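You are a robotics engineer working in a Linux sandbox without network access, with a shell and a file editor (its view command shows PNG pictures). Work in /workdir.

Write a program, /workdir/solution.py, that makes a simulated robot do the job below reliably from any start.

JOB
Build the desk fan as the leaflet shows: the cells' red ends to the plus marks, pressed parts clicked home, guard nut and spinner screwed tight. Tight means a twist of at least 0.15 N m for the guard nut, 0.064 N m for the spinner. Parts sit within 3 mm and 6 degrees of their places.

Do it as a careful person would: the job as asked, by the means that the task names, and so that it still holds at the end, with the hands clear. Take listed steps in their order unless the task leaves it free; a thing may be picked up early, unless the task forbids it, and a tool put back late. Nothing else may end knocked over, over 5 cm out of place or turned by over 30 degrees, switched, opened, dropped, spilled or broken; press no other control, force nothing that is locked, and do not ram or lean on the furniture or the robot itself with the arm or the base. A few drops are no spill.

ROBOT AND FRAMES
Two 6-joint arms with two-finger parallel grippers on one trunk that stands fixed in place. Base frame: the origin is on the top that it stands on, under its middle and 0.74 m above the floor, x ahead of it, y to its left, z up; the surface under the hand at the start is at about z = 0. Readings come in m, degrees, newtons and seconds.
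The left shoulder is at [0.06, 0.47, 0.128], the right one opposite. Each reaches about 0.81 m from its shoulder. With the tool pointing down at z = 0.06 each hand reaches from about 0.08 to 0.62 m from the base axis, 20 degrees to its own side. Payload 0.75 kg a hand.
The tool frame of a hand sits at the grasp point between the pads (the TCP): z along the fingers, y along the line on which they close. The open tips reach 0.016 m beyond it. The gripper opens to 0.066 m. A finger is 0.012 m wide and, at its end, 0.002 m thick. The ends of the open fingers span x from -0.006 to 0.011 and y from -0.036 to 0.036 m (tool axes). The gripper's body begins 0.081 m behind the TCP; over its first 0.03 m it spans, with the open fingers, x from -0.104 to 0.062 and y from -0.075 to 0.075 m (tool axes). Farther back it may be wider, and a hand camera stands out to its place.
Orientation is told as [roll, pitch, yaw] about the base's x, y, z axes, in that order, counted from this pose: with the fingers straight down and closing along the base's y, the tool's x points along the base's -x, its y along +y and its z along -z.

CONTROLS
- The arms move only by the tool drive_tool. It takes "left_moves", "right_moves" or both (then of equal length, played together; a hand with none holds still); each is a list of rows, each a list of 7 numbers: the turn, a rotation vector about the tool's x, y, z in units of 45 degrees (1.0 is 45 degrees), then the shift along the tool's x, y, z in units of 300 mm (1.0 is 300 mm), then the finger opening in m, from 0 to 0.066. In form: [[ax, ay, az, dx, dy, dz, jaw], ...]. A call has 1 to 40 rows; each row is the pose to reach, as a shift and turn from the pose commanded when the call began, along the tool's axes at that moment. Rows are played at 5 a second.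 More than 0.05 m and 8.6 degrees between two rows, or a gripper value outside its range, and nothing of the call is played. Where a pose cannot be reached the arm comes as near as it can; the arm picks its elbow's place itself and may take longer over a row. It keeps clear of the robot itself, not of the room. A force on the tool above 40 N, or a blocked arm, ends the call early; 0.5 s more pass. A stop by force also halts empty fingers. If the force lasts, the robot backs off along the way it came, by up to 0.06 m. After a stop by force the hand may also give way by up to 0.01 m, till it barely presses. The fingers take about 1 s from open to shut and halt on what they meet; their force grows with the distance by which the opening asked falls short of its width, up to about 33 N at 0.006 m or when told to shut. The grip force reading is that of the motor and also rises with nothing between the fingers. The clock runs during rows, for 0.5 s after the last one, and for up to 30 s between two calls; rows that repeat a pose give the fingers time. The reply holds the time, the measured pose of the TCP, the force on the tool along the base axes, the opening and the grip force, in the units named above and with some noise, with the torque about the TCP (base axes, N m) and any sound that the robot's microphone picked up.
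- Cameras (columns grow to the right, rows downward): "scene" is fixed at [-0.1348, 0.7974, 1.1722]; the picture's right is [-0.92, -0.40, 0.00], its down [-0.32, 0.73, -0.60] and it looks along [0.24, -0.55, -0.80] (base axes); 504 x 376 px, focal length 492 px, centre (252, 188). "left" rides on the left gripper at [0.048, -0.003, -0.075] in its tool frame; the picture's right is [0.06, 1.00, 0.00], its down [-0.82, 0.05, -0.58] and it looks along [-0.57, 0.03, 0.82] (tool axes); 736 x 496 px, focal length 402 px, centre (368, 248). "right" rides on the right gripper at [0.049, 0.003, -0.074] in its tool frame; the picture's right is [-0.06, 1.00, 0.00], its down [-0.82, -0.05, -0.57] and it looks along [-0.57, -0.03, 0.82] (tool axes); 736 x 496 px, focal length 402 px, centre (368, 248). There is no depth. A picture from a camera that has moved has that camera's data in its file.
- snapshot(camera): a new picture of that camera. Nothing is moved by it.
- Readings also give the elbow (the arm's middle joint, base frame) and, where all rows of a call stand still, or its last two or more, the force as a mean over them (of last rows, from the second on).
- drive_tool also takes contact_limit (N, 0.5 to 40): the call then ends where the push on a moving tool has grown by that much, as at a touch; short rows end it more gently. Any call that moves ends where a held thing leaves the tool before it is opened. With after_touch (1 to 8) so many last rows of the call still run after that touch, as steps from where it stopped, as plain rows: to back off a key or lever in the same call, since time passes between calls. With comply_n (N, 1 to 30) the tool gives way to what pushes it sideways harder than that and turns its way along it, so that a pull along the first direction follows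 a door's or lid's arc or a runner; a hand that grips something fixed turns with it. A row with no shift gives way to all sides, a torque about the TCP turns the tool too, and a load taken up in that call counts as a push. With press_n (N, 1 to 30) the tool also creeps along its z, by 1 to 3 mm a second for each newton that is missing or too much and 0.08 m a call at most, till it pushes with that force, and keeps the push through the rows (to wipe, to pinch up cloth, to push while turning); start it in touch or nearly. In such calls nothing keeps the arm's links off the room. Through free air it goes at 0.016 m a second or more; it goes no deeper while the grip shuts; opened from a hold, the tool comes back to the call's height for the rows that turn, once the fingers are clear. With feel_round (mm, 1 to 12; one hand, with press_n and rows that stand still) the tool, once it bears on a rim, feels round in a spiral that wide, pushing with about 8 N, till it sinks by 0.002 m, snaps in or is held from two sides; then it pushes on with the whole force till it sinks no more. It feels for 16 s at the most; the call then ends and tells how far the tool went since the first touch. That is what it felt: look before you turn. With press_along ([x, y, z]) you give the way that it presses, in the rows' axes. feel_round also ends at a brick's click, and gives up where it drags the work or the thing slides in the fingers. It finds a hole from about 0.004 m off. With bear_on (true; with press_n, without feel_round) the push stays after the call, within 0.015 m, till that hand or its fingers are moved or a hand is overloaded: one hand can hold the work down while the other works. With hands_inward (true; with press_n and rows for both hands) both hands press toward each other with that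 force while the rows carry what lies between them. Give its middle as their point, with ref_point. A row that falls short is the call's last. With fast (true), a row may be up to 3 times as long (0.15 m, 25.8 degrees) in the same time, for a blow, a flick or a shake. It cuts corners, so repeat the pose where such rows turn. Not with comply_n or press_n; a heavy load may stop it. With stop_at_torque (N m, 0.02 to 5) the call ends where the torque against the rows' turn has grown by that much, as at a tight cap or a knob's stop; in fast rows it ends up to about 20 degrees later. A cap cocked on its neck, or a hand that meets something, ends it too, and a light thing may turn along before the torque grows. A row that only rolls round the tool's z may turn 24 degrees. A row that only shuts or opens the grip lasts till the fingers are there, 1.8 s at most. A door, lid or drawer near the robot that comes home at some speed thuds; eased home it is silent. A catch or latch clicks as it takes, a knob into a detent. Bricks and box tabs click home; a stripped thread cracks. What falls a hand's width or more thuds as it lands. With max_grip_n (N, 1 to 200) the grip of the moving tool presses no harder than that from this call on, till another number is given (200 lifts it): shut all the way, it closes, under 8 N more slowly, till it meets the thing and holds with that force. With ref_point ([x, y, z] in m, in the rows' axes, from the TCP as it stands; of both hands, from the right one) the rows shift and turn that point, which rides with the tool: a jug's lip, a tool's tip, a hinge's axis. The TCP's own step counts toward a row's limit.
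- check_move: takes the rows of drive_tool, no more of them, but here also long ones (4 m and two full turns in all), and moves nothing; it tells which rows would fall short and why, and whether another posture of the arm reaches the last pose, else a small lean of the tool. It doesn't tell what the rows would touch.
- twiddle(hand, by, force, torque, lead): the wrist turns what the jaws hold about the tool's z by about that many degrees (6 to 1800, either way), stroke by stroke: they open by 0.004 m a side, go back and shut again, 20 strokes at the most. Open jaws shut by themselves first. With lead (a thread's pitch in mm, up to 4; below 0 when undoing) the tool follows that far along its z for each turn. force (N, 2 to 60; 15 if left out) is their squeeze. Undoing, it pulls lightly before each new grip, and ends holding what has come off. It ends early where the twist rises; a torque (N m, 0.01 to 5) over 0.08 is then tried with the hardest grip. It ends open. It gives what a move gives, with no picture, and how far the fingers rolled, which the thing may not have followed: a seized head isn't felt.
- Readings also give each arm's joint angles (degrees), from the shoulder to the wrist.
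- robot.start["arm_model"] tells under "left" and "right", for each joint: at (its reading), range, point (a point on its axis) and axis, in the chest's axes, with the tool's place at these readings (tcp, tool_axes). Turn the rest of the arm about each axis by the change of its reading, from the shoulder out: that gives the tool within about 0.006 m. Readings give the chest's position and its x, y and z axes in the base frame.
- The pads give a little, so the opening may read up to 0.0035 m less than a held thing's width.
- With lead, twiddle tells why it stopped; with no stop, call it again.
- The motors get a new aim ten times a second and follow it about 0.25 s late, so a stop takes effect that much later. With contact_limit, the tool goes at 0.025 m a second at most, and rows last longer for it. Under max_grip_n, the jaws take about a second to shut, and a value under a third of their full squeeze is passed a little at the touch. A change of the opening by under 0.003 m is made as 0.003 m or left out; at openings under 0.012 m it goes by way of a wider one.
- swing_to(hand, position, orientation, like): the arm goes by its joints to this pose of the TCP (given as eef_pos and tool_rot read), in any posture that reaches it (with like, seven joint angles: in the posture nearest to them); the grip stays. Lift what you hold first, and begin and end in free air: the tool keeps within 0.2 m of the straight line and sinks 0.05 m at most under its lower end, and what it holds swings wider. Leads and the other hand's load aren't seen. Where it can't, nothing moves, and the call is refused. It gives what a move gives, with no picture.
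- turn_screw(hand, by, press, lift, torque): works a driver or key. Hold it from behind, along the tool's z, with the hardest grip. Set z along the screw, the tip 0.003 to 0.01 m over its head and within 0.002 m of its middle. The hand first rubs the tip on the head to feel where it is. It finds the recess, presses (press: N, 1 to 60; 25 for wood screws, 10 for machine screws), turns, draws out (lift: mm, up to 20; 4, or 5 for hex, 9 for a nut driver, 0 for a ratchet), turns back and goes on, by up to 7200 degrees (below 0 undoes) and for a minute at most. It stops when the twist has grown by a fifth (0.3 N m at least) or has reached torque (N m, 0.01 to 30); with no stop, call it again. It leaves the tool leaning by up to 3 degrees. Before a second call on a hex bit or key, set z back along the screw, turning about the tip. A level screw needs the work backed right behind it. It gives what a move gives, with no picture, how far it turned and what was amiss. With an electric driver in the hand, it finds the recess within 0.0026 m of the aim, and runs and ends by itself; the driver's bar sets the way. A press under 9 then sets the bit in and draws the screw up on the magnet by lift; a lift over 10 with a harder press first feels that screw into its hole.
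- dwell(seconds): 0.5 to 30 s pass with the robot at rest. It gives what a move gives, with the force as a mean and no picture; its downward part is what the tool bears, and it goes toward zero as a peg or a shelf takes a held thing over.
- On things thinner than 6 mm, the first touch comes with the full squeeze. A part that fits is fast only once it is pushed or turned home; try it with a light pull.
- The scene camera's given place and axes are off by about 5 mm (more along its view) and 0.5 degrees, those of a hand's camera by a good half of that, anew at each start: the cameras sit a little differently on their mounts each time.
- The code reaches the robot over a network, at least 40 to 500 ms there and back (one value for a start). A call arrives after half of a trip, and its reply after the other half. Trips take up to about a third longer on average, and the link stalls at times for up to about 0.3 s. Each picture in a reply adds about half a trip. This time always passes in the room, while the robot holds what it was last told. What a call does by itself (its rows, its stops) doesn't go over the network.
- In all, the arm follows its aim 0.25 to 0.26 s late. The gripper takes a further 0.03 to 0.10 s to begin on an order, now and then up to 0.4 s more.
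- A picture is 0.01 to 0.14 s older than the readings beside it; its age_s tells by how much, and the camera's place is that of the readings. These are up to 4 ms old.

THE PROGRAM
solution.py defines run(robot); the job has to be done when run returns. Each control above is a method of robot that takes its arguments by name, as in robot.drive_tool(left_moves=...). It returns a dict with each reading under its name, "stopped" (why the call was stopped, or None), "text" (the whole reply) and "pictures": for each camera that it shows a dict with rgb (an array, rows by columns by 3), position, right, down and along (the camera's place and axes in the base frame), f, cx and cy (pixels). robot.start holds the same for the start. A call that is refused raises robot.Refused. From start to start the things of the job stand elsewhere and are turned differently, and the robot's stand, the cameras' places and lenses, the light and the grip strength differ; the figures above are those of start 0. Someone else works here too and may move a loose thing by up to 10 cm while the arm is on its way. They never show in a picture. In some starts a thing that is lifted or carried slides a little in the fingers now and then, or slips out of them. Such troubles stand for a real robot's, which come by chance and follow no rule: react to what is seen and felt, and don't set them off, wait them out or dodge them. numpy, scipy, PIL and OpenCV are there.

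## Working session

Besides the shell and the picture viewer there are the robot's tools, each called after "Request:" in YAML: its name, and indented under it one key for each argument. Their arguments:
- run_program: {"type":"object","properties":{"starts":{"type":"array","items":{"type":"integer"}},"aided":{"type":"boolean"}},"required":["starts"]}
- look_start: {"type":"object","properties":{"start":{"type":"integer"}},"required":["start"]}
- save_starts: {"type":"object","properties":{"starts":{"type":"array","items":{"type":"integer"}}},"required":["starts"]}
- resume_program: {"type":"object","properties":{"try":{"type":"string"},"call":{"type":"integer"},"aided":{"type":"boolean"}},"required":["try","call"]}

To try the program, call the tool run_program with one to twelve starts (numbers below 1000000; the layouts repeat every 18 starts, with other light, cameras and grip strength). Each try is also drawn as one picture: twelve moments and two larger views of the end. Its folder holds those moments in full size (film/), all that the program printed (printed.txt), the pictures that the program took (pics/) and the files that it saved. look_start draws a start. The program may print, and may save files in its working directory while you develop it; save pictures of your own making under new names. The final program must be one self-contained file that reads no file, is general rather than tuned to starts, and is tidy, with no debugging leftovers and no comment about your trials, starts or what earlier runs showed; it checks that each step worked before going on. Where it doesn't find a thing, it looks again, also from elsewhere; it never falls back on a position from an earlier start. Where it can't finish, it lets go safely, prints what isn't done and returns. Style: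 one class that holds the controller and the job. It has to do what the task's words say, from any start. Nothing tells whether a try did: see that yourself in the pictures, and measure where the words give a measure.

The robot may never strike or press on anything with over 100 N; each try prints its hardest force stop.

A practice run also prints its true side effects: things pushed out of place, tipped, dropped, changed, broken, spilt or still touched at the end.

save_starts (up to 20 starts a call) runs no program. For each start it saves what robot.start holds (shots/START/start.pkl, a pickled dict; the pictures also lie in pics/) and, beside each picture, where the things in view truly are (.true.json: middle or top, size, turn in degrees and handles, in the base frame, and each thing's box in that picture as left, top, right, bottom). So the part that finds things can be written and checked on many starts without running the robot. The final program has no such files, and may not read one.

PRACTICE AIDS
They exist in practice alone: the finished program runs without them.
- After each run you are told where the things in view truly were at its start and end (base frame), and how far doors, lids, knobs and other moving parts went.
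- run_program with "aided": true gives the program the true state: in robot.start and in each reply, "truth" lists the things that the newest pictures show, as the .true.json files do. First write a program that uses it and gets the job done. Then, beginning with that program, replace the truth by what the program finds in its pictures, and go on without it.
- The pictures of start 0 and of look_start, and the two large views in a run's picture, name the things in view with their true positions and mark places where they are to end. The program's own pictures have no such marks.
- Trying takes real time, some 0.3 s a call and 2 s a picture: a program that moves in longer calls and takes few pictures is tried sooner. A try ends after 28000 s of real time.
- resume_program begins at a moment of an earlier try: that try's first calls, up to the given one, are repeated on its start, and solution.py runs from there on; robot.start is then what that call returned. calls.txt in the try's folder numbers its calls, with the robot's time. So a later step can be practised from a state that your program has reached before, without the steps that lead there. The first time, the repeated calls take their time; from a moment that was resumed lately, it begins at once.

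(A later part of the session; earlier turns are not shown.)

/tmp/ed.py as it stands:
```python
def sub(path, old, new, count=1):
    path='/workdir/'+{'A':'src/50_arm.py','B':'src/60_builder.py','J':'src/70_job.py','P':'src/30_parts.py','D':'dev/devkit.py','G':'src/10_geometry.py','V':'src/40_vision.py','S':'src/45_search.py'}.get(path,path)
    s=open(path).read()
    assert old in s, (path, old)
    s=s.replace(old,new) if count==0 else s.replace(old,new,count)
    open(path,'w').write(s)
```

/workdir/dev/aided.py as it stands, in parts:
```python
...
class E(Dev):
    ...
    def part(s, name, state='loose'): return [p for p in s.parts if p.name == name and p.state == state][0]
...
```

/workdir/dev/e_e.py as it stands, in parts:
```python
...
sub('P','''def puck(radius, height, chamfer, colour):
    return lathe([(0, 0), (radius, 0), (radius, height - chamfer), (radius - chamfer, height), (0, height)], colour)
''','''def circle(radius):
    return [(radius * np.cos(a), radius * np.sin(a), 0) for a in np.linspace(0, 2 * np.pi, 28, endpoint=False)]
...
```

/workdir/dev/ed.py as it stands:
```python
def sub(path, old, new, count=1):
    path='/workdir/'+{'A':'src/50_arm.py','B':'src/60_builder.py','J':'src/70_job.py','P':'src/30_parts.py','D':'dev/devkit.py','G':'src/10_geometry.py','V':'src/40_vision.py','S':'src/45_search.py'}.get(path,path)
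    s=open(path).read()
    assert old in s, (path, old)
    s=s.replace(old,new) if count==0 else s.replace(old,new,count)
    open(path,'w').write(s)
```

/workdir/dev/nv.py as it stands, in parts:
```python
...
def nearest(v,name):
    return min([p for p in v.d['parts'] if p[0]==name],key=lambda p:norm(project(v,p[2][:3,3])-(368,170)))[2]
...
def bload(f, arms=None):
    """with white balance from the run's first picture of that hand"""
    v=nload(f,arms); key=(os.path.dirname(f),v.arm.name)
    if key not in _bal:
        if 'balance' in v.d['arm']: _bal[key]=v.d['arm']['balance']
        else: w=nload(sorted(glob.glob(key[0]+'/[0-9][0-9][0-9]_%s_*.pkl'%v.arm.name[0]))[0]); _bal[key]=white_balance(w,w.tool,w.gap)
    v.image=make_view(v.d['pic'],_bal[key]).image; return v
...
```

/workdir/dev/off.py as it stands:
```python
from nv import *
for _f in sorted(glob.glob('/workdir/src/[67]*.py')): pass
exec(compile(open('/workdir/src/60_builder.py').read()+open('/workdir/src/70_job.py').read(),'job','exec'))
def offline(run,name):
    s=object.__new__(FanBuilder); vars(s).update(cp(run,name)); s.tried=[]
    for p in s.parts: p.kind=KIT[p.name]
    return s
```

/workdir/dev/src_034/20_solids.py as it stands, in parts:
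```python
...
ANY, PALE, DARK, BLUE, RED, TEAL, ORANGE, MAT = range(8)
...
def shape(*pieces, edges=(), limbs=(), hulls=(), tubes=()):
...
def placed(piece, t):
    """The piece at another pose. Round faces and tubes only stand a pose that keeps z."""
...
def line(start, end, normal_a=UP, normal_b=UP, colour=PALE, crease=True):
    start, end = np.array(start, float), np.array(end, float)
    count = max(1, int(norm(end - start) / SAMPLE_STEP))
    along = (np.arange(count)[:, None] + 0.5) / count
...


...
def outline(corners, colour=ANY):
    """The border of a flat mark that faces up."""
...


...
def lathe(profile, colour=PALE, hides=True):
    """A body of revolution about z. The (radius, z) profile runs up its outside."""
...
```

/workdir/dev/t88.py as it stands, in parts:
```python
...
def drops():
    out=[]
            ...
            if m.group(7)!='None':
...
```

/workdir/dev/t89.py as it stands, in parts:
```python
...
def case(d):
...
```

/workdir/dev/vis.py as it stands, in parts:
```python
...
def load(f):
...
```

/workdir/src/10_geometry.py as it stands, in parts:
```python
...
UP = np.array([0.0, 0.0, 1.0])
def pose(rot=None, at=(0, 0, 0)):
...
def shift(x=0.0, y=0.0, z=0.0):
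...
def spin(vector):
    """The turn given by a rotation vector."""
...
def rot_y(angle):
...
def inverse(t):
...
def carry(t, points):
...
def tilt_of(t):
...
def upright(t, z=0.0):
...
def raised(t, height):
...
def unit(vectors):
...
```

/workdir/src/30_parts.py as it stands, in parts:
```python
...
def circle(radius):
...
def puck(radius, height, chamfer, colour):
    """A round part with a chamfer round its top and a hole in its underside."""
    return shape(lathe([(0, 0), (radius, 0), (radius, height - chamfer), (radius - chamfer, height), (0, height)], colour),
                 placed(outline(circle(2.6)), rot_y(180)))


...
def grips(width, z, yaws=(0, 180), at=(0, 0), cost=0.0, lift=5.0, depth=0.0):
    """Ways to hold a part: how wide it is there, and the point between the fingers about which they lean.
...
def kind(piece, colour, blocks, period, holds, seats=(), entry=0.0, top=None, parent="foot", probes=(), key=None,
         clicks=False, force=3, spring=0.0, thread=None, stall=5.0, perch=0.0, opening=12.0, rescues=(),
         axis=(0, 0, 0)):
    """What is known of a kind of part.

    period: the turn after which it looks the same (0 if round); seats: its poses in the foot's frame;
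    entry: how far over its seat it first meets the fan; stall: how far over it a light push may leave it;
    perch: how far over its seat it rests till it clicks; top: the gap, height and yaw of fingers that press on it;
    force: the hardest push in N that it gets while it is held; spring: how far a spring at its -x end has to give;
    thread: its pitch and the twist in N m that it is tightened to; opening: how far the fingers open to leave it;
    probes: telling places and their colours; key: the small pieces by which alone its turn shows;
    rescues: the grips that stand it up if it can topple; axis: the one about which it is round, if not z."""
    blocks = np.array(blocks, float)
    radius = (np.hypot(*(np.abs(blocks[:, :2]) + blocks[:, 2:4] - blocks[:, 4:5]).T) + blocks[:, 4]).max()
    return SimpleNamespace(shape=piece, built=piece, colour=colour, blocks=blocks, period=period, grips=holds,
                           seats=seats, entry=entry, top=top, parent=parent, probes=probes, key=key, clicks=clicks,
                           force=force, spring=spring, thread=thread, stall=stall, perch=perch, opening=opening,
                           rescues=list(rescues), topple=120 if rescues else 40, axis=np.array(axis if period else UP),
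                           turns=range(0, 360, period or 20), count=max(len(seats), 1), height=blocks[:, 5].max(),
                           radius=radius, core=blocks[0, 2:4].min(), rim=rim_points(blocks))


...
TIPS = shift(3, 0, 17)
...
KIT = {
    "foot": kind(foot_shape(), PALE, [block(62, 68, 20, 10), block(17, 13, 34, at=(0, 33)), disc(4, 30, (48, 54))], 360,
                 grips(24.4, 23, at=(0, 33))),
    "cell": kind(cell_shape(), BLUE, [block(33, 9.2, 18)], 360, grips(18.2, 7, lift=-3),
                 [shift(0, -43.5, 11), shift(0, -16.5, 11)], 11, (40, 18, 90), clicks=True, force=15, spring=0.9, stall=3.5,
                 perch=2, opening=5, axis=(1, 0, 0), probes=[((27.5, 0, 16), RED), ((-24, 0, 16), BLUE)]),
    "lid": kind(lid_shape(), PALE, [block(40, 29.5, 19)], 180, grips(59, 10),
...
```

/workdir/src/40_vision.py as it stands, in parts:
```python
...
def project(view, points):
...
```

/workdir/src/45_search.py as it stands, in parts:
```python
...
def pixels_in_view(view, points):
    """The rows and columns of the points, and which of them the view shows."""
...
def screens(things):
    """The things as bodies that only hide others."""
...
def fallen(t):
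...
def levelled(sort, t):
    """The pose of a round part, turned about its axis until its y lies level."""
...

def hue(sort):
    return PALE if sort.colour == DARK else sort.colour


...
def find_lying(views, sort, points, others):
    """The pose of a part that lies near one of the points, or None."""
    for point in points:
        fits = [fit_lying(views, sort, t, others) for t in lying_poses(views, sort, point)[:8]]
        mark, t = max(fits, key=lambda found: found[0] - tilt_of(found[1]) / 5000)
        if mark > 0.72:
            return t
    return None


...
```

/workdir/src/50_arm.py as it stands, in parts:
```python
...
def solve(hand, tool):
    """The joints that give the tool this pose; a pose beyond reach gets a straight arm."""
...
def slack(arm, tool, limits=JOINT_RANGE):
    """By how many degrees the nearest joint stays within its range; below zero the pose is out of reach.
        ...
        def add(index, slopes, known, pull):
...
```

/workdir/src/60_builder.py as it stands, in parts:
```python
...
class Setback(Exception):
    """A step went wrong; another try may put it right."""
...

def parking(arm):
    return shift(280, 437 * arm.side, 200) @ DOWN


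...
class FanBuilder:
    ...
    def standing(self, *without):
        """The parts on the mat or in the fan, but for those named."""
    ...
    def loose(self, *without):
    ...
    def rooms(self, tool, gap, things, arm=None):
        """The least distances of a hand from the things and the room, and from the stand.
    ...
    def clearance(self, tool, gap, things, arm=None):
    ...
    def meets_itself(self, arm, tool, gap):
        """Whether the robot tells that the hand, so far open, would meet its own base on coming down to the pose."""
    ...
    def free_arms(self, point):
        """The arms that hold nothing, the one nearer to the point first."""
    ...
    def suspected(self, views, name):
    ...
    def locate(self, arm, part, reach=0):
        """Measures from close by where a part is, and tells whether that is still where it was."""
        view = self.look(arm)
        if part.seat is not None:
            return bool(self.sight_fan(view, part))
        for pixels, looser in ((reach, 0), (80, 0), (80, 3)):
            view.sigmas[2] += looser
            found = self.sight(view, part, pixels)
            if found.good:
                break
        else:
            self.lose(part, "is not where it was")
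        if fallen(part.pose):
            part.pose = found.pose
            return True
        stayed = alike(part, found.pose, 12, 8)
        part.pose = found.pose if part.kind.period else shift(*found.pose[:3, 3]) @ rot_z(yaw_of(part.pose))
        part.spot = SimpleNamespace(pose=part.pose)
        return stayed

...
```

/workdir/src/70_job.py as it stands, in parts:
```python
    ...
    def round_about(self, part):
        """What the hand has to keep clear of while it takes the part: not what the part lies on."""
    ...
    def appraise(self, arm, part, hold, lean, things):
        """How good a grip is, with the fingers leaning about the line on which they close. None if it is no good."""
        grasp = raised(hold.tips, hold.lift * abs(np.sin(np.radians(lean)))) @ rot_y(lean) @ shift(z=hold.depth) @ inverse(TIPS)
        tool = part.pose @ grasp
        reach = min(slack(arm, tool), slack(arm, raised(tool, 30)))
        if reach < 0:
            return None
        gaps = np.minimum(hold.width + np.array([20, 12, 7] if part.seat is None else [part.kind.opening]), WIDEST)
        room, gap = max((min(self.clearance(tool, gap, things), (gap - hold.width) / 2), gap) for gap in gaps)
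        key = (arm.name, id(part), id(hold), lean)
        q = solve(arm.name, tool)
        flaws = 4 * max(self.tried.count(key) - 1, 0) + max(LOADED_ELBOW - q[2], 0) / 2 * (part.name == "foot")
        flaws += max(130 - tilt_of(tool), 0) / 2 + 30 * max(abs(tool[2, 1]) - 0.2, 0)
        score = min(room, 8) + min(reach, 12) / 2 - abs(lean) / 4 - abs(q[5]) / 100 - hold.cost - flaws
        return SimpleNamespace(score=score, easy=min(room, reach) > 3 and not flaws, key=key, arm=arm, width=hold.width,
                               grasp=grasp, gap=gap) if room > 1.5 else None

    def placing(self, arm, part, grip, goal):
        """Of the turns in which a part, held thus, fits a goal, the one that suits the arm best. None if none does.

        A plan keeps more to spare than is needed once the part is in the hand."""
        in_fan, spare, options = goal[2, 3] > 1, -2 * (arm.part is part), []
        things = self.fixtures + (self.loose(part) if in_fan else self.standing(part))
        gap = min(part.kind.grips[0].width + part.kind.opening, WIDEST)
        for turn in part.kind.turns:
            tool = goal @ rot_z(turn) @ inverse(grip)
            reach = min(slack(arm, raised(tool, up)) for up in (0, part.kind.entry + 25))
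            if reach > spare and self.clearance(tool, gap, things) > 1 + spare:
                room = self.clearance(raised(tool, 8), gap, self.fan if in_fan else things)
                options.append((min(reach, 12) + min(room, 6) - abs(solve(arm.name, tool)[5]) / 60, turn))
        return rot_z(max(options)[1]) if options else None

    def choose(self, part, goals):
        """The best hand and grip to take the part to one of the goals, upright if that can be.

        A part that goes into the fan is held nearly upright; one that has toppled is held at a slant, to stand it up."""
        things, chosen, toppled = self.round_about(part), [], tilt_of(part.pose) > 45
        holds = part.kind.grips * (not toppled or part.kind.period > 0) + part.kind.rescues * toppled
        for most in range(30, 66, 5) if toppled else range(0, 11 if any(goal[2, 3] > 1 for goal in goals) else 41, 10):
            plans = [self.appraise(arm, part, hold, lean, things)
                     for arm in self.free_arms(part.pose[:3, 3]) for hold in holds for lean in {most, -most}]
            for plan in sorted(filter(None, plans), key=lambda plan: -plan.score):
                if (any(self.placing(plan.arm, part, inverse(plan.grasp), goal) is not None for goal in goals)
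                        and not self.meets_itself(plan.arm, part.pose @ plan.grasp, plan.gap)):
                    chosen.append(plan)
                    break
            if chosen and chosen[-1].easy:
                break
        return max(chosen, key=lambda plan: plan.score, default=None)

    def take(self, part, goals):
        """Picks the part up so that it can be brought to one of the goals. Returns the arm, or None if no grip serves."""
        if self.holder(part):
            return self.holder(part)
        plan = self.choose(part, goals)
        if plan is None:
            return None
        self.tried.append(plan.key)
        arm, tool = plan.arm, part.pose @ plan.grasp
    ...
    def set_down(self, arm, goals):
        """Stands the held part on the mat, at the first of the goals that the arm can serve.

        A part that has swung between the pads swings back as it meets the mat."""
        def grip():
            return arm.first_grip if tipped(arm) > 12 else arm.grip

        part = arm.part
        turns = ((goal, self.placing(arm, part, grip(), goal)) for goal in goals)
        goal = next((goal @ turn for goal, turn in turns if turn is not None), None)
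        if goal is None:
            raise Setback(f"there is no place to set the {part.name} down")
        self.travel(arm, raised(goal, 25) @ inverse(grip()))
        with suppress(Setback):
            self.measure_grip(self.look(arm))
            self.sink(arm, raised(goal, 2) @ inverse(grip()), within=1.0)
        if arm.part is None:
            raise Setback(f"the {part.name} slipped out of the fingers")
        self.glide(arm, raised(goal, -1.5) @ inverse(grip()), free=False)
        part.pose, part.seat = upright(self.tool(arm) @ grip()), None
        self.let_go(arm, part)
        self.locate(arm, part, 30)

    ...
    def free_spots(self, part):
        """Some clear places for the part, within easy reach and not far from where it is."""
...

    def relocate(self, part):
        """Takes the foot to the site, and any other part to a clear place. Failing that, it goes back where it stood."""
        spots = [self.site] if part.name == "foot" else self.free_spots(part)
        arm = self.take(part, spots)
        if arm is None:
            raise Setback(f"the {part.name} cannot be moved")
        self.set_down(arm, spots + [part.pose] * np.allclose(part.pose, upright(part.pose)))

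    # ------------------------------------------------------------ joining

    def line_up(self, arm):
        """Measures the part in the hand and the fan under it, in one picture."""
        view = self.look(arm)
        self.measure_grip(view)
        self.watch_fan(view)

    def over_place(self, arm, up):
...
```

```bash
cd /workdir/dev; cat > e_f.py <<'EOF'
from ed import sub
sub('J','''        holds = part.kind.grips * (not toppled or part.kind.period > 0) + part.kind.rescues * toppled
''','''        holds = part.kind.rescues if toppled and part.kind.rescues else part.kind.grips
''')
sub('P','''                 rescues=[hold for x in (31, -31) for hold in grips(8, 37, (90, 270), (x, 0), lift=0, depth=5)]),''',
'''                 rescues=grips(21.6, 20, lift=0, depth=5) + grips(8, 37, (90, 270), (31, 0), lift=0, depth=5)
                 + grips(8, 37, (90, 270), (-31, 0), lift=0, depth=5)),''')
sub('J','''[part.pose] * np.allclose(part.pose, upright(part.pose)))''','''([part.pose] if np.allclose(part.pose, upright(part.pose)) else []))''')
EOF
python e_f.py; export OMP_NUM_THREADS=1; (python t90.py cell,clip,spinner,lid,knob,yoke > /tmp/a.txt 2>&1 &  python t90.py pod > /tmp/b.txt 2>&1; wait); cut -c1-220 /tmp/a.txt /tmp/b.txt
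```

```text
035_start360 cell 158 tilt 0 axis [-0. -0.  1.] [257.  22.  20.] 10 NONE 3s
035_start360 spinner 90 tilt 90 axis [ 0.8 -0.6 -0. ] [ 164. -250.   14.] 10 right w22 lean 45 slant 45 y 0.02 gap 42 score -1.4 True q [  29.    8.  138.   44.   66. -145.] 3s
     flip [np.float64(0.897), np.float64(0.895)] hole seen in [-0.09, 0.17, 0.12, -0.35]
035_start360 clip 180 tilt 12 axis [0.2 0.1 1. ] [ 320. -174.    3.] 10 right w15 lean 0 slant 12 y 0.07 gap 35 score 13.9 True q [45. 25. 97.  7. 69.  9.] 3s
     flip [np.float64(0.865), np.float64(0.978)] hole seen in [-0.63, -0.69, -0.78, -0.83]
035_start361 cell 0 tilt 1 axis [-0. -0.  1.] [205.  39.  21.] 10 left w18 lean 0 slant 1 y 0.01 gap 38 score 13.1 True q [-71.  26.  89.   1.  66. -72.] 3s
035_start361 yoke 90 tilt 89 axis [-1.   0.3  0. ] [ 498. -274.   37.] 10 right w22 lean 45 slant 44 y 0.01 gap 42 score -0.2 True q [ 41.  18. 115. -66.  40. 108.] 12s
035_start362 yoke 108 tilt 108 axis [-0.  -1.  -0.3] [240. -24.  29.] 10 NONE 12s
035_start362 cell 0 tilt 1 axis [-0. -0.  1.] [239. 100.  19.] 10 left w18 lean 0 slant 1 y -0.00 gap 38 score 11.2 True q [-64.  19. 102.   1.  60. -65.] 4s
035_start363 yoke 116 tilt 115 axis [ 0.2 -0.9 -0.4] [192.   9.  44.] 10 NONE 13s
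035_start363 lid 19 tilt 19 axis [-0.2 -0.3  0.9] [119. 167.   9.] 10 left w59 lean 0 slant 19 y 0.32 gap 66 score 5.3 False q [-87.  13. 114.  12.  68. -58.] 6s
035_start363 clip 88 tilt 93 axis [-0.9  0.3 -0.1] [ 301. -258.   10.] 10 right w15 lean 45 slant 48 y -0.00 gap 35 score 1.3 True q [ 73.  12. 136. -63.  57. 141.] 3s
     flip [np.float64(0.908), np.float64(0.858)] hole seen in [-0.32, -0.42, -0.32, -0.01]
035_start364 yoke 0 tilt 0 axis [-0.  0.  1.] [297.  -6.  20.] 10 right w22 lean 0 slant 0 y -0.00 gap 42 score 13.4 True q [63. 38. 66. -0. 76. 63.] 14s
035_start364 spinner 90 tilt 90 axis [ 0.2 -1.  -0. ] [ 387. -295.   11.] 10 right w22 lean 40 slant 50 y 0.00 gap 42 score 2.5 False q [   1.   23.  118.   56.   66. -137.] 4s
     flip [np.float64(0.939), np.float64(0.89)] hole seen in [-0.19, 0.08, 0.07, -0.38]
035_start364 clip 87 tilt 98 axis [-0.3 -0.9 -0.1] [ 458. -168.    8.] 10 right w15 lean 60 slant 38 y -0.00 gap 35 score -1.9 True q [ 25.  24. 109.  57.  34.  87.] 3s
     flip [np.float64(0.909), np.float64(0.905)] hole seen in [-0.38, -0.05, 0.06, -0.37]
035_start366 knob 0 tilt 1 axis [-0.  0.  1.] [162.   4.  -0.] 10 right w22 lean 0 slant 1 y -0.02 gap 42 score 12.2 True q [78. 33. 81. -1. 66. -7.] 4s
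035_start360 pod 90 tilt 90 axis [-0.2 -1.  -0. ] [ 252. -344.   27.] 10 right w52 lean 50 slant 41 y -0.09 gap 66 score -2.5 True q [ -15.  -17.  161.   57.   51. -139.] 19s
035_start361 pod 118 tilt 118 axis [-0.9 -0.1 -0.5] [ 258. -228.   46.] 10 right w52 lean 65 slant 55 y 0.23 gap 66 score -7.8 False q [ 92.  11. 141. -64.  64. -49.] 19s
035_start364 pod 90 tilt 99 axis [ 0.4 -0.9 -0.2] [399.  23.  32.] 10 right w52 lean 50 slant 50 y 0.15 gap 64 score -6.6 False q [ 36.  53.  57.  52.  77. -94.] 19s
035_start366 pod 90 tilt 89 axis [ 0. -1.  0.] [287. -61.  25.] 10 right w52 lean 50 slant 40 y -0.03 gap 66 score -2.2 True q [  47.   12.  124.   66.   28. -101.] 20s
```

```bash
cd /workdir/dev; cat > t91.py <<'EOF'
from t89 import *
C={}
if os.path.exists('fallen.pkl'): C=pickle.load(open('fallen.pkl','rb'))
for d in drops():
    if d.name in sys.argv[1].split(',') and (d.tilt>100):
        s,views=case(d); sort=KIT[d.name]; s.meets_itself=lambda *a:False
        if (d.run,d.cp) not in C: C[d.run,d.cp]=find_lying(views,sort,s.suspected(views,d.name),screens(s.standing())); pickle.dump(C,open('fallen.pkl','wb'))
        t=C[d.run,d.cp]; part=s.add(d.name,t); things=s.round_about(part); print(d.run,d.name,t[:3,3])
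        for arm in s.arms[1:]:
            for k,hold in enumerate(sort.rescues):
                for lean in (-80,-65,-50,50,65,80):
                    tool=t@hold.tips@rot_y(lean)@shift(z=hold.depth)@inverse(TIPS)
                    if tilt_of(tool)>115 and abs(tool[2,1])<0.4: print(arm.name,k,lean,'slant %.0f'%(180-tilt_of(tool)),solve(arm.name,tool).round(),'slack %.0f'%slack(arm,tool),'room',s.rooms(tool,hold.width+12,things).round(), 'nothing', s.rooms(tool,20,[]).round())
EOF
OMP_NUM_THREADS=1 python t91.py yoke | cut -c1-170
```

```text
035_start362 yoke [239.86 -23.67  29.33]
right 2 -80 slant 28 [ 64.  13. 120.  29.  25. 131.] slack 6 room [ 24. 116.] nothing [ 65. 116.]
right 2 -65 slant 43 [ 61.  12. 130.  92.  20.  66.] slack -20 room [ 14. 131.] nothing [ 28. 131.]
right 2 -50 slant 58 [ 57.  17. 137. 131.  37.  24.] slack -59 room [-25. 129.] nothing [-12. 129.]
right 3 50 slant 58 [  58.   16.  137.  130.   36. -155.] slack -58 room [ 17. 133.] nothing [ 17. 133.]
right 3 65 slant 43 [  61.   12.  129.   89.   19. -111.] slack -17 room [ 24. 128.] nothing [ 45. 128.]
right 3 80 slant 28 [ 65.  13. 119.  28.  26. -48.] slack 7 room [ 24. 113.] nothing [ 69. 113.]
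right 4 -80 slant 28 [ 56.  17. 113.  32.  31. 122.] slack 12 room [ 21. 169.] nothing [ 65. 169.]
right 4 -65 slant 43 [ 51.  17. 123.  79.  26.  72.] slack -7 room [ 13. 181.] nothing [ 27. 181.]
right 4 -50 slant 58 [ 48.  21. 129. 115.  39.  33.] slack -43 room [-27. 165.] nothing [-13. 165.]
right 5 50 slant 58 [  48.   20.  129.  114.   38. -145.] slack -42 room [ 11. 168.] nothing [ 17. 168.]
right 5 65 slant 43 [  52.   16.  122.   77.   26. -105.] slack -5 room [ 18. 178.] nothing [ 44. 178.]
right 5 80 slant 28 [ 56.  18. 112.  31.  31. -57.] slack 12 room [ 24. 166.] nothing [ 68. 166.]
035_start363 yoke [192.4    8.61  44.36]
right 2 -80 slant 40 [  79.   13.  126.  -75.    6. -127.] slack -11 room [23. 60.] nothing [43. 60.]
right 2 -65 slant 53 [ 74.  15. 135. 171.  23. -17.] slack -107 room [ 6. 81.] nothing [ 6. 81.]
right 3 65 slant 53 [ 75.  14. 134. 171.  22. 163.] slack -108 room [10. 66.] nothing [29. 66.]
right 3 80 slant 40 [ 79.  13. 125. -67.   6.  45.] slack -10 room [25. 46.] nothing [54. 46.]
right 4 -80 slant 40 [ 69.  13. 121.   4.   6. 146.] slack -10 room [ 40. 104.] nothing [ 62. 104.]
right 4 -65 slant 53 [ 64.  14. 129. 142.  20.   4.] slack -79 room [ 18. 122.] nothing [ 25. 122.]
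right 5 65 slant 53 [  65.   14.  128.  142.   18. -175.] slack -78 room [ 39. 118.] nothing [ 48. 118.]
right 5 80 slant 40 [ 69.  13. 120.   1.   7. -30.] slack -9 room [ 41. 100.] nothing [ 73. 100.]
```

```bash
cd /workdir/dev; cat > t92.py <<'EOF'
from nv import *
tiles=[]
for name in ('spinner','knob','clip'):
    row=[]
    for run in ('035_start360','035_start361','035_start362','035_start363','035_start364','035_start366'):
        fs=sorted(glob.glob(f'/workdir/runs/{run}/*_take{name}.pkl'))
        if not fs: row.append(np.zeros((200,200,3),np.uint8)); continue
        v=bload(fs[0]); t=nearest(v,name); p=project(v,carry(t,(0,0,12))); row.append(cv2.resize(cv2.getRectSubPix(v.raw,(100,100),tuple(map(float,p))),(200,200)))
    tiles.append(np.hstack(row))
cv2.imwrite('m1.png',np.vstack(tiles)[...,::-1])
EOF
OMP_NUM_THREADS=1 python t92.py
```

```text
(no output)
```

View /workdir/dev/m1.png

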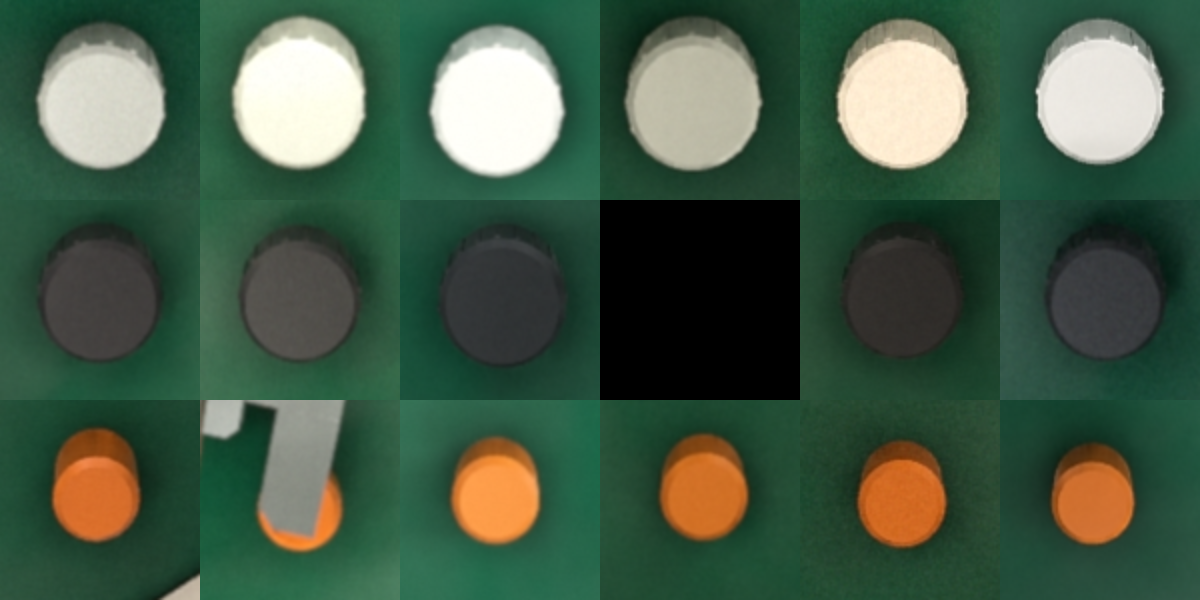

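```bash
cd /workdir/dev; cat > e_g.py <<'EOF'
from ed import sub
sub('S','''def hue(sort)''','''def top_doubt(view, sort, t):
    """Above zero, the view shows a puck's hole where its plain top should be, or none where the hole should be."""
    facing = unit(view.pose[:3, 3] - carry(t, sort.shape.middle)) @ t[:3, 2]
    spots = [pixels_in_view(view, carry(t @ shift(z=sort.height * (facing > 0)), circle(radius))) for radius in (1, 4.8)]
    middle, rim = (np.median(view.image[at].sum(1)) + 1 for at, _ in spots)
    return facing ** 3 * (min(abs(1 - middle / rim), 0.2) - 0.08) * all(shown.all() for _, shown in spots)


def right_way_up(views, sort, t):
    """The pose of a part, turned over if it is a puck and the views show that it lies the other way round."""
    if sort.rescues and not sort.period and sum(top_doubt(view, sort, t) for view in views) > 0.006:
        return levelled(sort, t @ shift(z=sort.height) @ rot_y(180))
    return t


def hue(sort)''')
sub('S','''        if mark > 0.72:
            return t
''','''        if mark > 0.72:
            return right_way_up(views, sort, t)
''')
sub('P','''    """A round part with a chamfer round its top and a hole in its underside."""
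    return shape(lathe([(0, 0), (radius, 0), (radius, height - chamfer), (radius - chamfer, height), (0, height)], colour),
                 placed(outline(circle(2.6)), rot_y(180)))
''','''    return lathe([(0, 0), (radius, 0), (radius, height - chamfer), (radius - chamfer, height), (0, height)], colour)
''')
sub('B','''        if fallen(part.pose):
            part.pose = found.pose
            return True
''','''        turned = right_way_up([view], part.kind, found.pose)
        if fallen(turned):
            part.pose = turned
            return turned is found.pose
''')
sub('P','''rescues=list(rescues), topple=120 if rescues else 40, axis''','''rescues=list(rescues), topple=120 if rescues and period < 360 else 40,
                           axis''')
sub('P','''rescues: the grips that stand it up if it can topple;''','''rescues: more grips, for when it has fallen;''')
sub('P','''opening=5, axis=(1, 0, 0), probes=[((27.5, 0, 16), RED), ((-24, 0, 16), BLUE)]),''','''opening=5, axis=(1, 0, 0), probes=[((27.5, 0, 16), RED), ((-24, 0, 16), BLUE)],
                 rescues=[hold for x in (-22, -12, 12, 22) for hold in grips(18.2, 7, at=(x, 0), cost=abs(x) / 6, lift=-3)]),''')
sub('P','''rescues=grips(21.6, 20, lift=0, depth=5) + grips(8, 37, (90, 270), (31, 0), lift=0, depth=5)
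                 + grips(8, 37, (90, 270), (-31, 0), lift=0, depth=5)),''','''rescues=[hold for x in (31, -31) for hold in grips(8, 37, (90, 270), (x, 0), lift=0, depth=5)]),''')
sub('J','''        score = min(room, 8) + min(reach, 12) / 2 - abs(lean) / 4 - abs''','''        score = min(room, 8) + min(reach, 12) / 2 - abs''')
s=open('/workdir/src/70_job.py').read()
a=s.index('    def choose(self'); b=s.index('    def take(self')
s=s[:a]+'''    def choose(self, part, goals):
        """The best hand and grip to take the part to one of the goals. The fingers point down as far as can be at both ends."""
        things, chosen, ideal = self.round_about(part), [], (tilt_of(part.pose) + tilt_of(goals[0])) / 2
        holds = part.kind.grips + (part.kind.rescues if part.seat is None and fallen(part.pose) else [])
        for most in sorted(range(0, 150, 10), key=lambda most: abs(most - ideal))[:2 if in_fan(goals[0]) else 5]:
            plans = [self.appraise(arm, part, hold, lean, things)
                     for arm in self.free_arms(part.pose[:3, 3]) for hold in holds for lean in {most, -most}]
            for plan in sorted(filter(None, plans), key=lambda plan: -plan.score):
                if (any(self.placing(plan.arm, part, inverse(plan.grasp), goal) is not None for goal in goals)
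                        and not self.meets_itself(plan.arm, part.pose @ plan.grasp, plan.gap)):
                    plan.score -= abs(most - ideal) / 4
                    chosen.append(plan)
                    break
            if chosen and chosen[-1].easy:
                break
        return max(chosen, key=lambda plan: plan.score, default=None)

'''+s[b:]
a=s.index('    def relocate(self'); b=s.index('    # ------------------------------------------------------------ joining')
s=s[:a]+'''    def relocate(self, part):
        """Takes the foot to the site, and any other part to a clear place. Failing that, it goes back where it stood.

        A toppled part that cannot be stood up from where it lies is first laid down at a better place."""
        spots = [self.site] if part.name == "foot" else self.free_spots(part)
        arm = spots and self.take(part, spots)
        if spots and not arm and tilt_of(part.pose) > 45:
            spots = [on_its_side(part, spot) for spot in spots]
            arm = self.take(part, spots)
        if not arm:
            raise Setback(f"the {part.name} cannot be moved")
        self.set_down(arm, spots + ([part.pose] if np.allclose(part.pose, upright(part.pose)) else []))
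        if fallen(part.pose):
            raise Setback(f"the {part.name} lies on its side")

'''+s[b:]
open('/workdir/src/70_job.py','w').write(s)
sub('J','''        in_fan, spare, options = goal[2, 3] > 1, -2 * (arm.part is part), []
        things = self.fixtures + (self.loose(part) if in_fan else self.standing(part))
''','''        spare, options = -2 * (arm.part is part), []
        things = self.fixtures + (self.loose(part) if in_fan(goal) else self.standing(part))
''')
sub('J','''            if reach > spare and self.clearance(tool, gap, things) > 1 + spare:
                room = self.clearance(raised(tool, 8), gap, self.fan if in_fan else things)
                options.append((min(reach, 12) + min(room, 6) - abs(solve(arm.name, tool)[5]) / 60, turn))
''','''            if reach > spare and tilt_of(tool) > 118 + 5 * spare and self.clearance(tool, gap, things) > 1 + spare:
                room = self.clearance(raised(tool, 8), gap, self.fan if in_fan(goal) else things)
                options.append((min(reach, 12) + min(room, 6) - abs(solve(arm.name, tool)[5]) / 60 - awkward(tool), turn))
''')
sub('J','''        flaws += max(130 - tilt_of(tool), 0) / 2 + 30 * max(abs(tool[2, 1]) - 0.2, 0)
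''','''        flaws += awkward(tool)
''')
sub('J','''        part.pose, part.seat = upright(self.tool(arm) @ grip()), None
''','''        part.pose, part.seat = self.tool(arm) @ grip(), None
        part.pose = part.pose if fallen(goal) else upright(part.pose)
''')
sub('B','''def parking(arm):''','''def in_fan(goal):
    return goal[2, 3] > 1 and tilt_of(goal) < 45


def on_its_side(part, spot):
    """The pose in which a toppled part would lie level at a spot."""
    level = spin(unit(np.cross(UP, part.pose[:3, 2])) * (90 - tilt_of(part.pose)))
    t = spot @ level @ pose(part.pose[:3, :3]) @ shift(*-part.kind.shape.middle)
    return raised(t, -carry(t, part.kind.shape.edges[:, :3])[:, 2].min())


def awkward(tool):
    """A mark against fingers that slant far, or that do not close on a level line."""
    return max(128 - tilt_of(tool), 0) / 2 + 30 * max(abs(tool[2, 1]) - 0.2, 0)


def parking(arm):''')
EOF
python e_g.py && ./build.sh dev; cat > t90.py <<'EOF'
from t89 import *
for d in drops():
    if d.name in sys.argv[1].split(',') and (d.tilt>5 or d.where=='fan'):
        s,views=case(d); sort=KIT[d.name]; t0=time.time(); s.meets_itself=lambda *a:False
        t=find_lying(views,sort,s.suspected(views,d.name),screens(s.standing()))
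        if t is None: print(d.run,d.name,'NOT FOUND'); continue
        part=s.add(d.name,t)
        for step in range(2):
            spots=s.free_spots(part); p=s.choose(part,spots); t=part.pose; lay=p is None and tilt_of(t)>45
            if lay: spots=[on_its_side(part,x) for x in spots]; p=s.choose(part,spots)
            print(d.run,d.name,d.tilt,'tilt %.0f'%tilt_of(t),'LAY'*int(lay),'NONE' if p is None else '%s w%.0f lean %.0f slant %.0f y %.2f gap %.0f score %.1f %s q %s'%(p.arm.name,p.width,180-tilt_of(p.grasp),180-tilt_of(t@p.grasp),(t@p.grasp)[2,1],p.gap,p.score,p.easy,solve(p.arm.name,t@p.grasp).round()),'%.0fs'%(time.time()-t0),flush=True)
            if not sort.period and d.tilt>45 and not step: print('     doubt',np.array([top_doubt(v,sort,t) for v in views])*100, 'hole seen in', [round(float(unit(v.pose[:3,3]-t[:3,3])@-t[:3,2]),2) for v in views])
            if not lay or p is None: break
            part.pose=next(g@s.placing(p.arm,part,inverse(p.grasp),g) for g in spots if s.placing(p.arm,part,inverse(p.grasp),g) is not None)
EOF
export OMP_NUM_THREADS=1; (python t90.py cell,clip,spinner,lid,knob,yoke > /tmp/a.txt 2>&1 &  python t90.py pod > /tmp/b.txt 2>&1; wait); cut -c1-220 /tmp/a.txt /tmp/b.txt
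```

```text
2509 solution.py
035_start360 cell 158 tilt 0  left w18 lean 0 slant 0 y 0.00 gap 30 score 6.9 True q [ -64.   30.   83.    0.   68. -119.] 4s
035_start360 spinner 90 tilt 90  right w22 lean 40 slant 50 y 0.02 gap 42 score 12.5 True q [ 95.  17. 129. -37.  76. -28.] 3s
     doubt [ 0.   -0.06 -0.01 -0.05] hole seen in [0.02, -0.23, -0.18, 0.3]
035_start360 clip 180 tilt 168 LAY right w15 lean 130 slant 39 y 0.07 gap 35 score 13.1 True q [ 69.  17. 122. -55.  48. -67.] 3s
     doubt [ 0.83 -0.52 -0.   -6.56] hole seen in [0.6, 0.67, 0.77, 0.81]
035_start360 clip 180 tilt 90  right w15 lean 50 slant 40 y -0.01 gap 35 score 12.3 True q [ 23.  19. 118.  43.  64.  47.] 3s
035_start361 cell 0 tilt 1  left w18 lean 0 slant 1 y 0.01 gap 38 score 13.0 True q [-71.  26.  89.   1.  66. -72.] 4s
035_start361 yoke 90 tilt 89  right w22 lean 50 slant 39 y -0.01 gap 42 score 11.9 True q [ 40.  17. 114. -56.  39. -82.] 13s
035_start362 yoke 108 tilt 108 LAY right w8 lean 100 slant 8 y 0.01 gap 28 score 13.5 True q [ 69.  20. 102.   4.  51. -23.] 13s
035_start362 yoke 108 tilt 90  right w8 lean 50 slant 40 y -0.01 gap 28 score 12.2 True q [ 80.  49.  62.  -6. 108.  -8.] 13s
035_start362 cell 0 tilt 1  left w18 lean 0 slant 1 y -0.00 gap 38 score 11.1 True q [-64.  19. 102.   1.  60. -65.] 3s
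035_start363 yoke 116 tilt 115 LAY right w8 lean 100 slant 24 y -0.31 gap 28 score 10.0 False q [ 83.  18. 109. -25.  36.   5.] 13s
035_start363 yoke 116 tilt 90  right w8 lean 50 slant 44 y -0.34 gap 28 score 7.2 False q [ 82.  34.  87. -20.  99. 126.] 14s
035_start363 lid 19 tilt 19  left w59 lean 10 slant 21 y 0.32 gap 66 score 5.2 False q [-83.  17. 109.   5.  75. -51.] 6s
035_start363 clip 88 tilt 93  right w15 lean 50 slant 43 y 0.00 gap 35 score 12.7 True q [ 71.  11. 135. -59.  53. -44.] 3s
     doubt [-0.2  -0.28 -0.2  -0.  ] hole seen in [-0.32, -0.42, -0.32, -0.01]
035_start364 yoke 0 tilt 0  right w8 lean 0 slant 0 y -0.00 gap 28 score 13.7 True q [ 66.  35.  69.  -0.  76. -24.] 12s
035_start364 spinner 90 tilt 90  right w22 lean 50 slant 40 y -0.00 gap 42 score 12.3 True q [  5.  19. 118.  48.  60.  52.] 3s
     doubt [ 0.03  0.01  0.01 -0.28] hole seen in [-0.19, 0.08, 0.07, -0.38]
035_start364 clip 87 tilt 82  right w15 lean 60 slant 22 y 0.00 gap 27 score 3.4 True q [ 42.  51.  51. -11.  97. -31.] 3s
     doubt [-0.26 -0.   -0.   -0.51] hole seen in [0.34, 0.0, -0.1, 0.33]
035_start366 knob 0 tilt 1  right w22 lean 0 slant 1 y -0.02 gap 42 score 12.8 True q [78. 33. 81. -1. 66. -9.] 3s
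035_start360 pod 90 tilt 90  right w52 lean 50 slant 41 y -0.09 gap 66 score 8.7 True q [ -15.  -17.  161.   57.   51. -139.] 19s
035_start361 pod 118 tilt 118  right w52 lean 50 slant 69 y -0.23 gap 64 score -8.8 False q [ 97.  19. 142. -74.  73. 147.] 19s
035_start364 pod 90 tilt 99  right w52 lean 50 slant 50 y 0.15 gap 64 score 5.8 False q [ 36.  53.  57.  52.  77. -94.] 19s
035_start366 pod 90 tilt 89  right w52 lean 50 slant 40 y -0.03 gap 66 score 9.0 True q [  47.   12.  124.   66.   28. -101.] 19s
```

```bash
cd /workdir; wc -l src/*.py; cat dev/build.sh
```

```text
   118 src/10_geometry.py
   144 src/20_solids.py
   244 src/30_parts.py
   234 src/40_vision.py
   306 src/45_search.py
   222 src/50_arm.py
   576 src/60_builder.py
   538 src/70_job.py
     2 src/80_run.py
  2384 total
#!/bin/bash
# usage: build.sh            -> final program
#        build.sh dev [RUN/cp_name]  -> logging build (resuming from a checkpoint if given)
cd /workdir
if [ -n "$1" ]; then (cat src/[1-7]*.py dev/devkit.py; echo "RESUME = '$2'"; [ -n "$3" ] && cat dev/$3) > solution.py; else cat src/[1-8]*.py > solution.py; fi
python -m py_compile solution.py && wc -l solution.py
```

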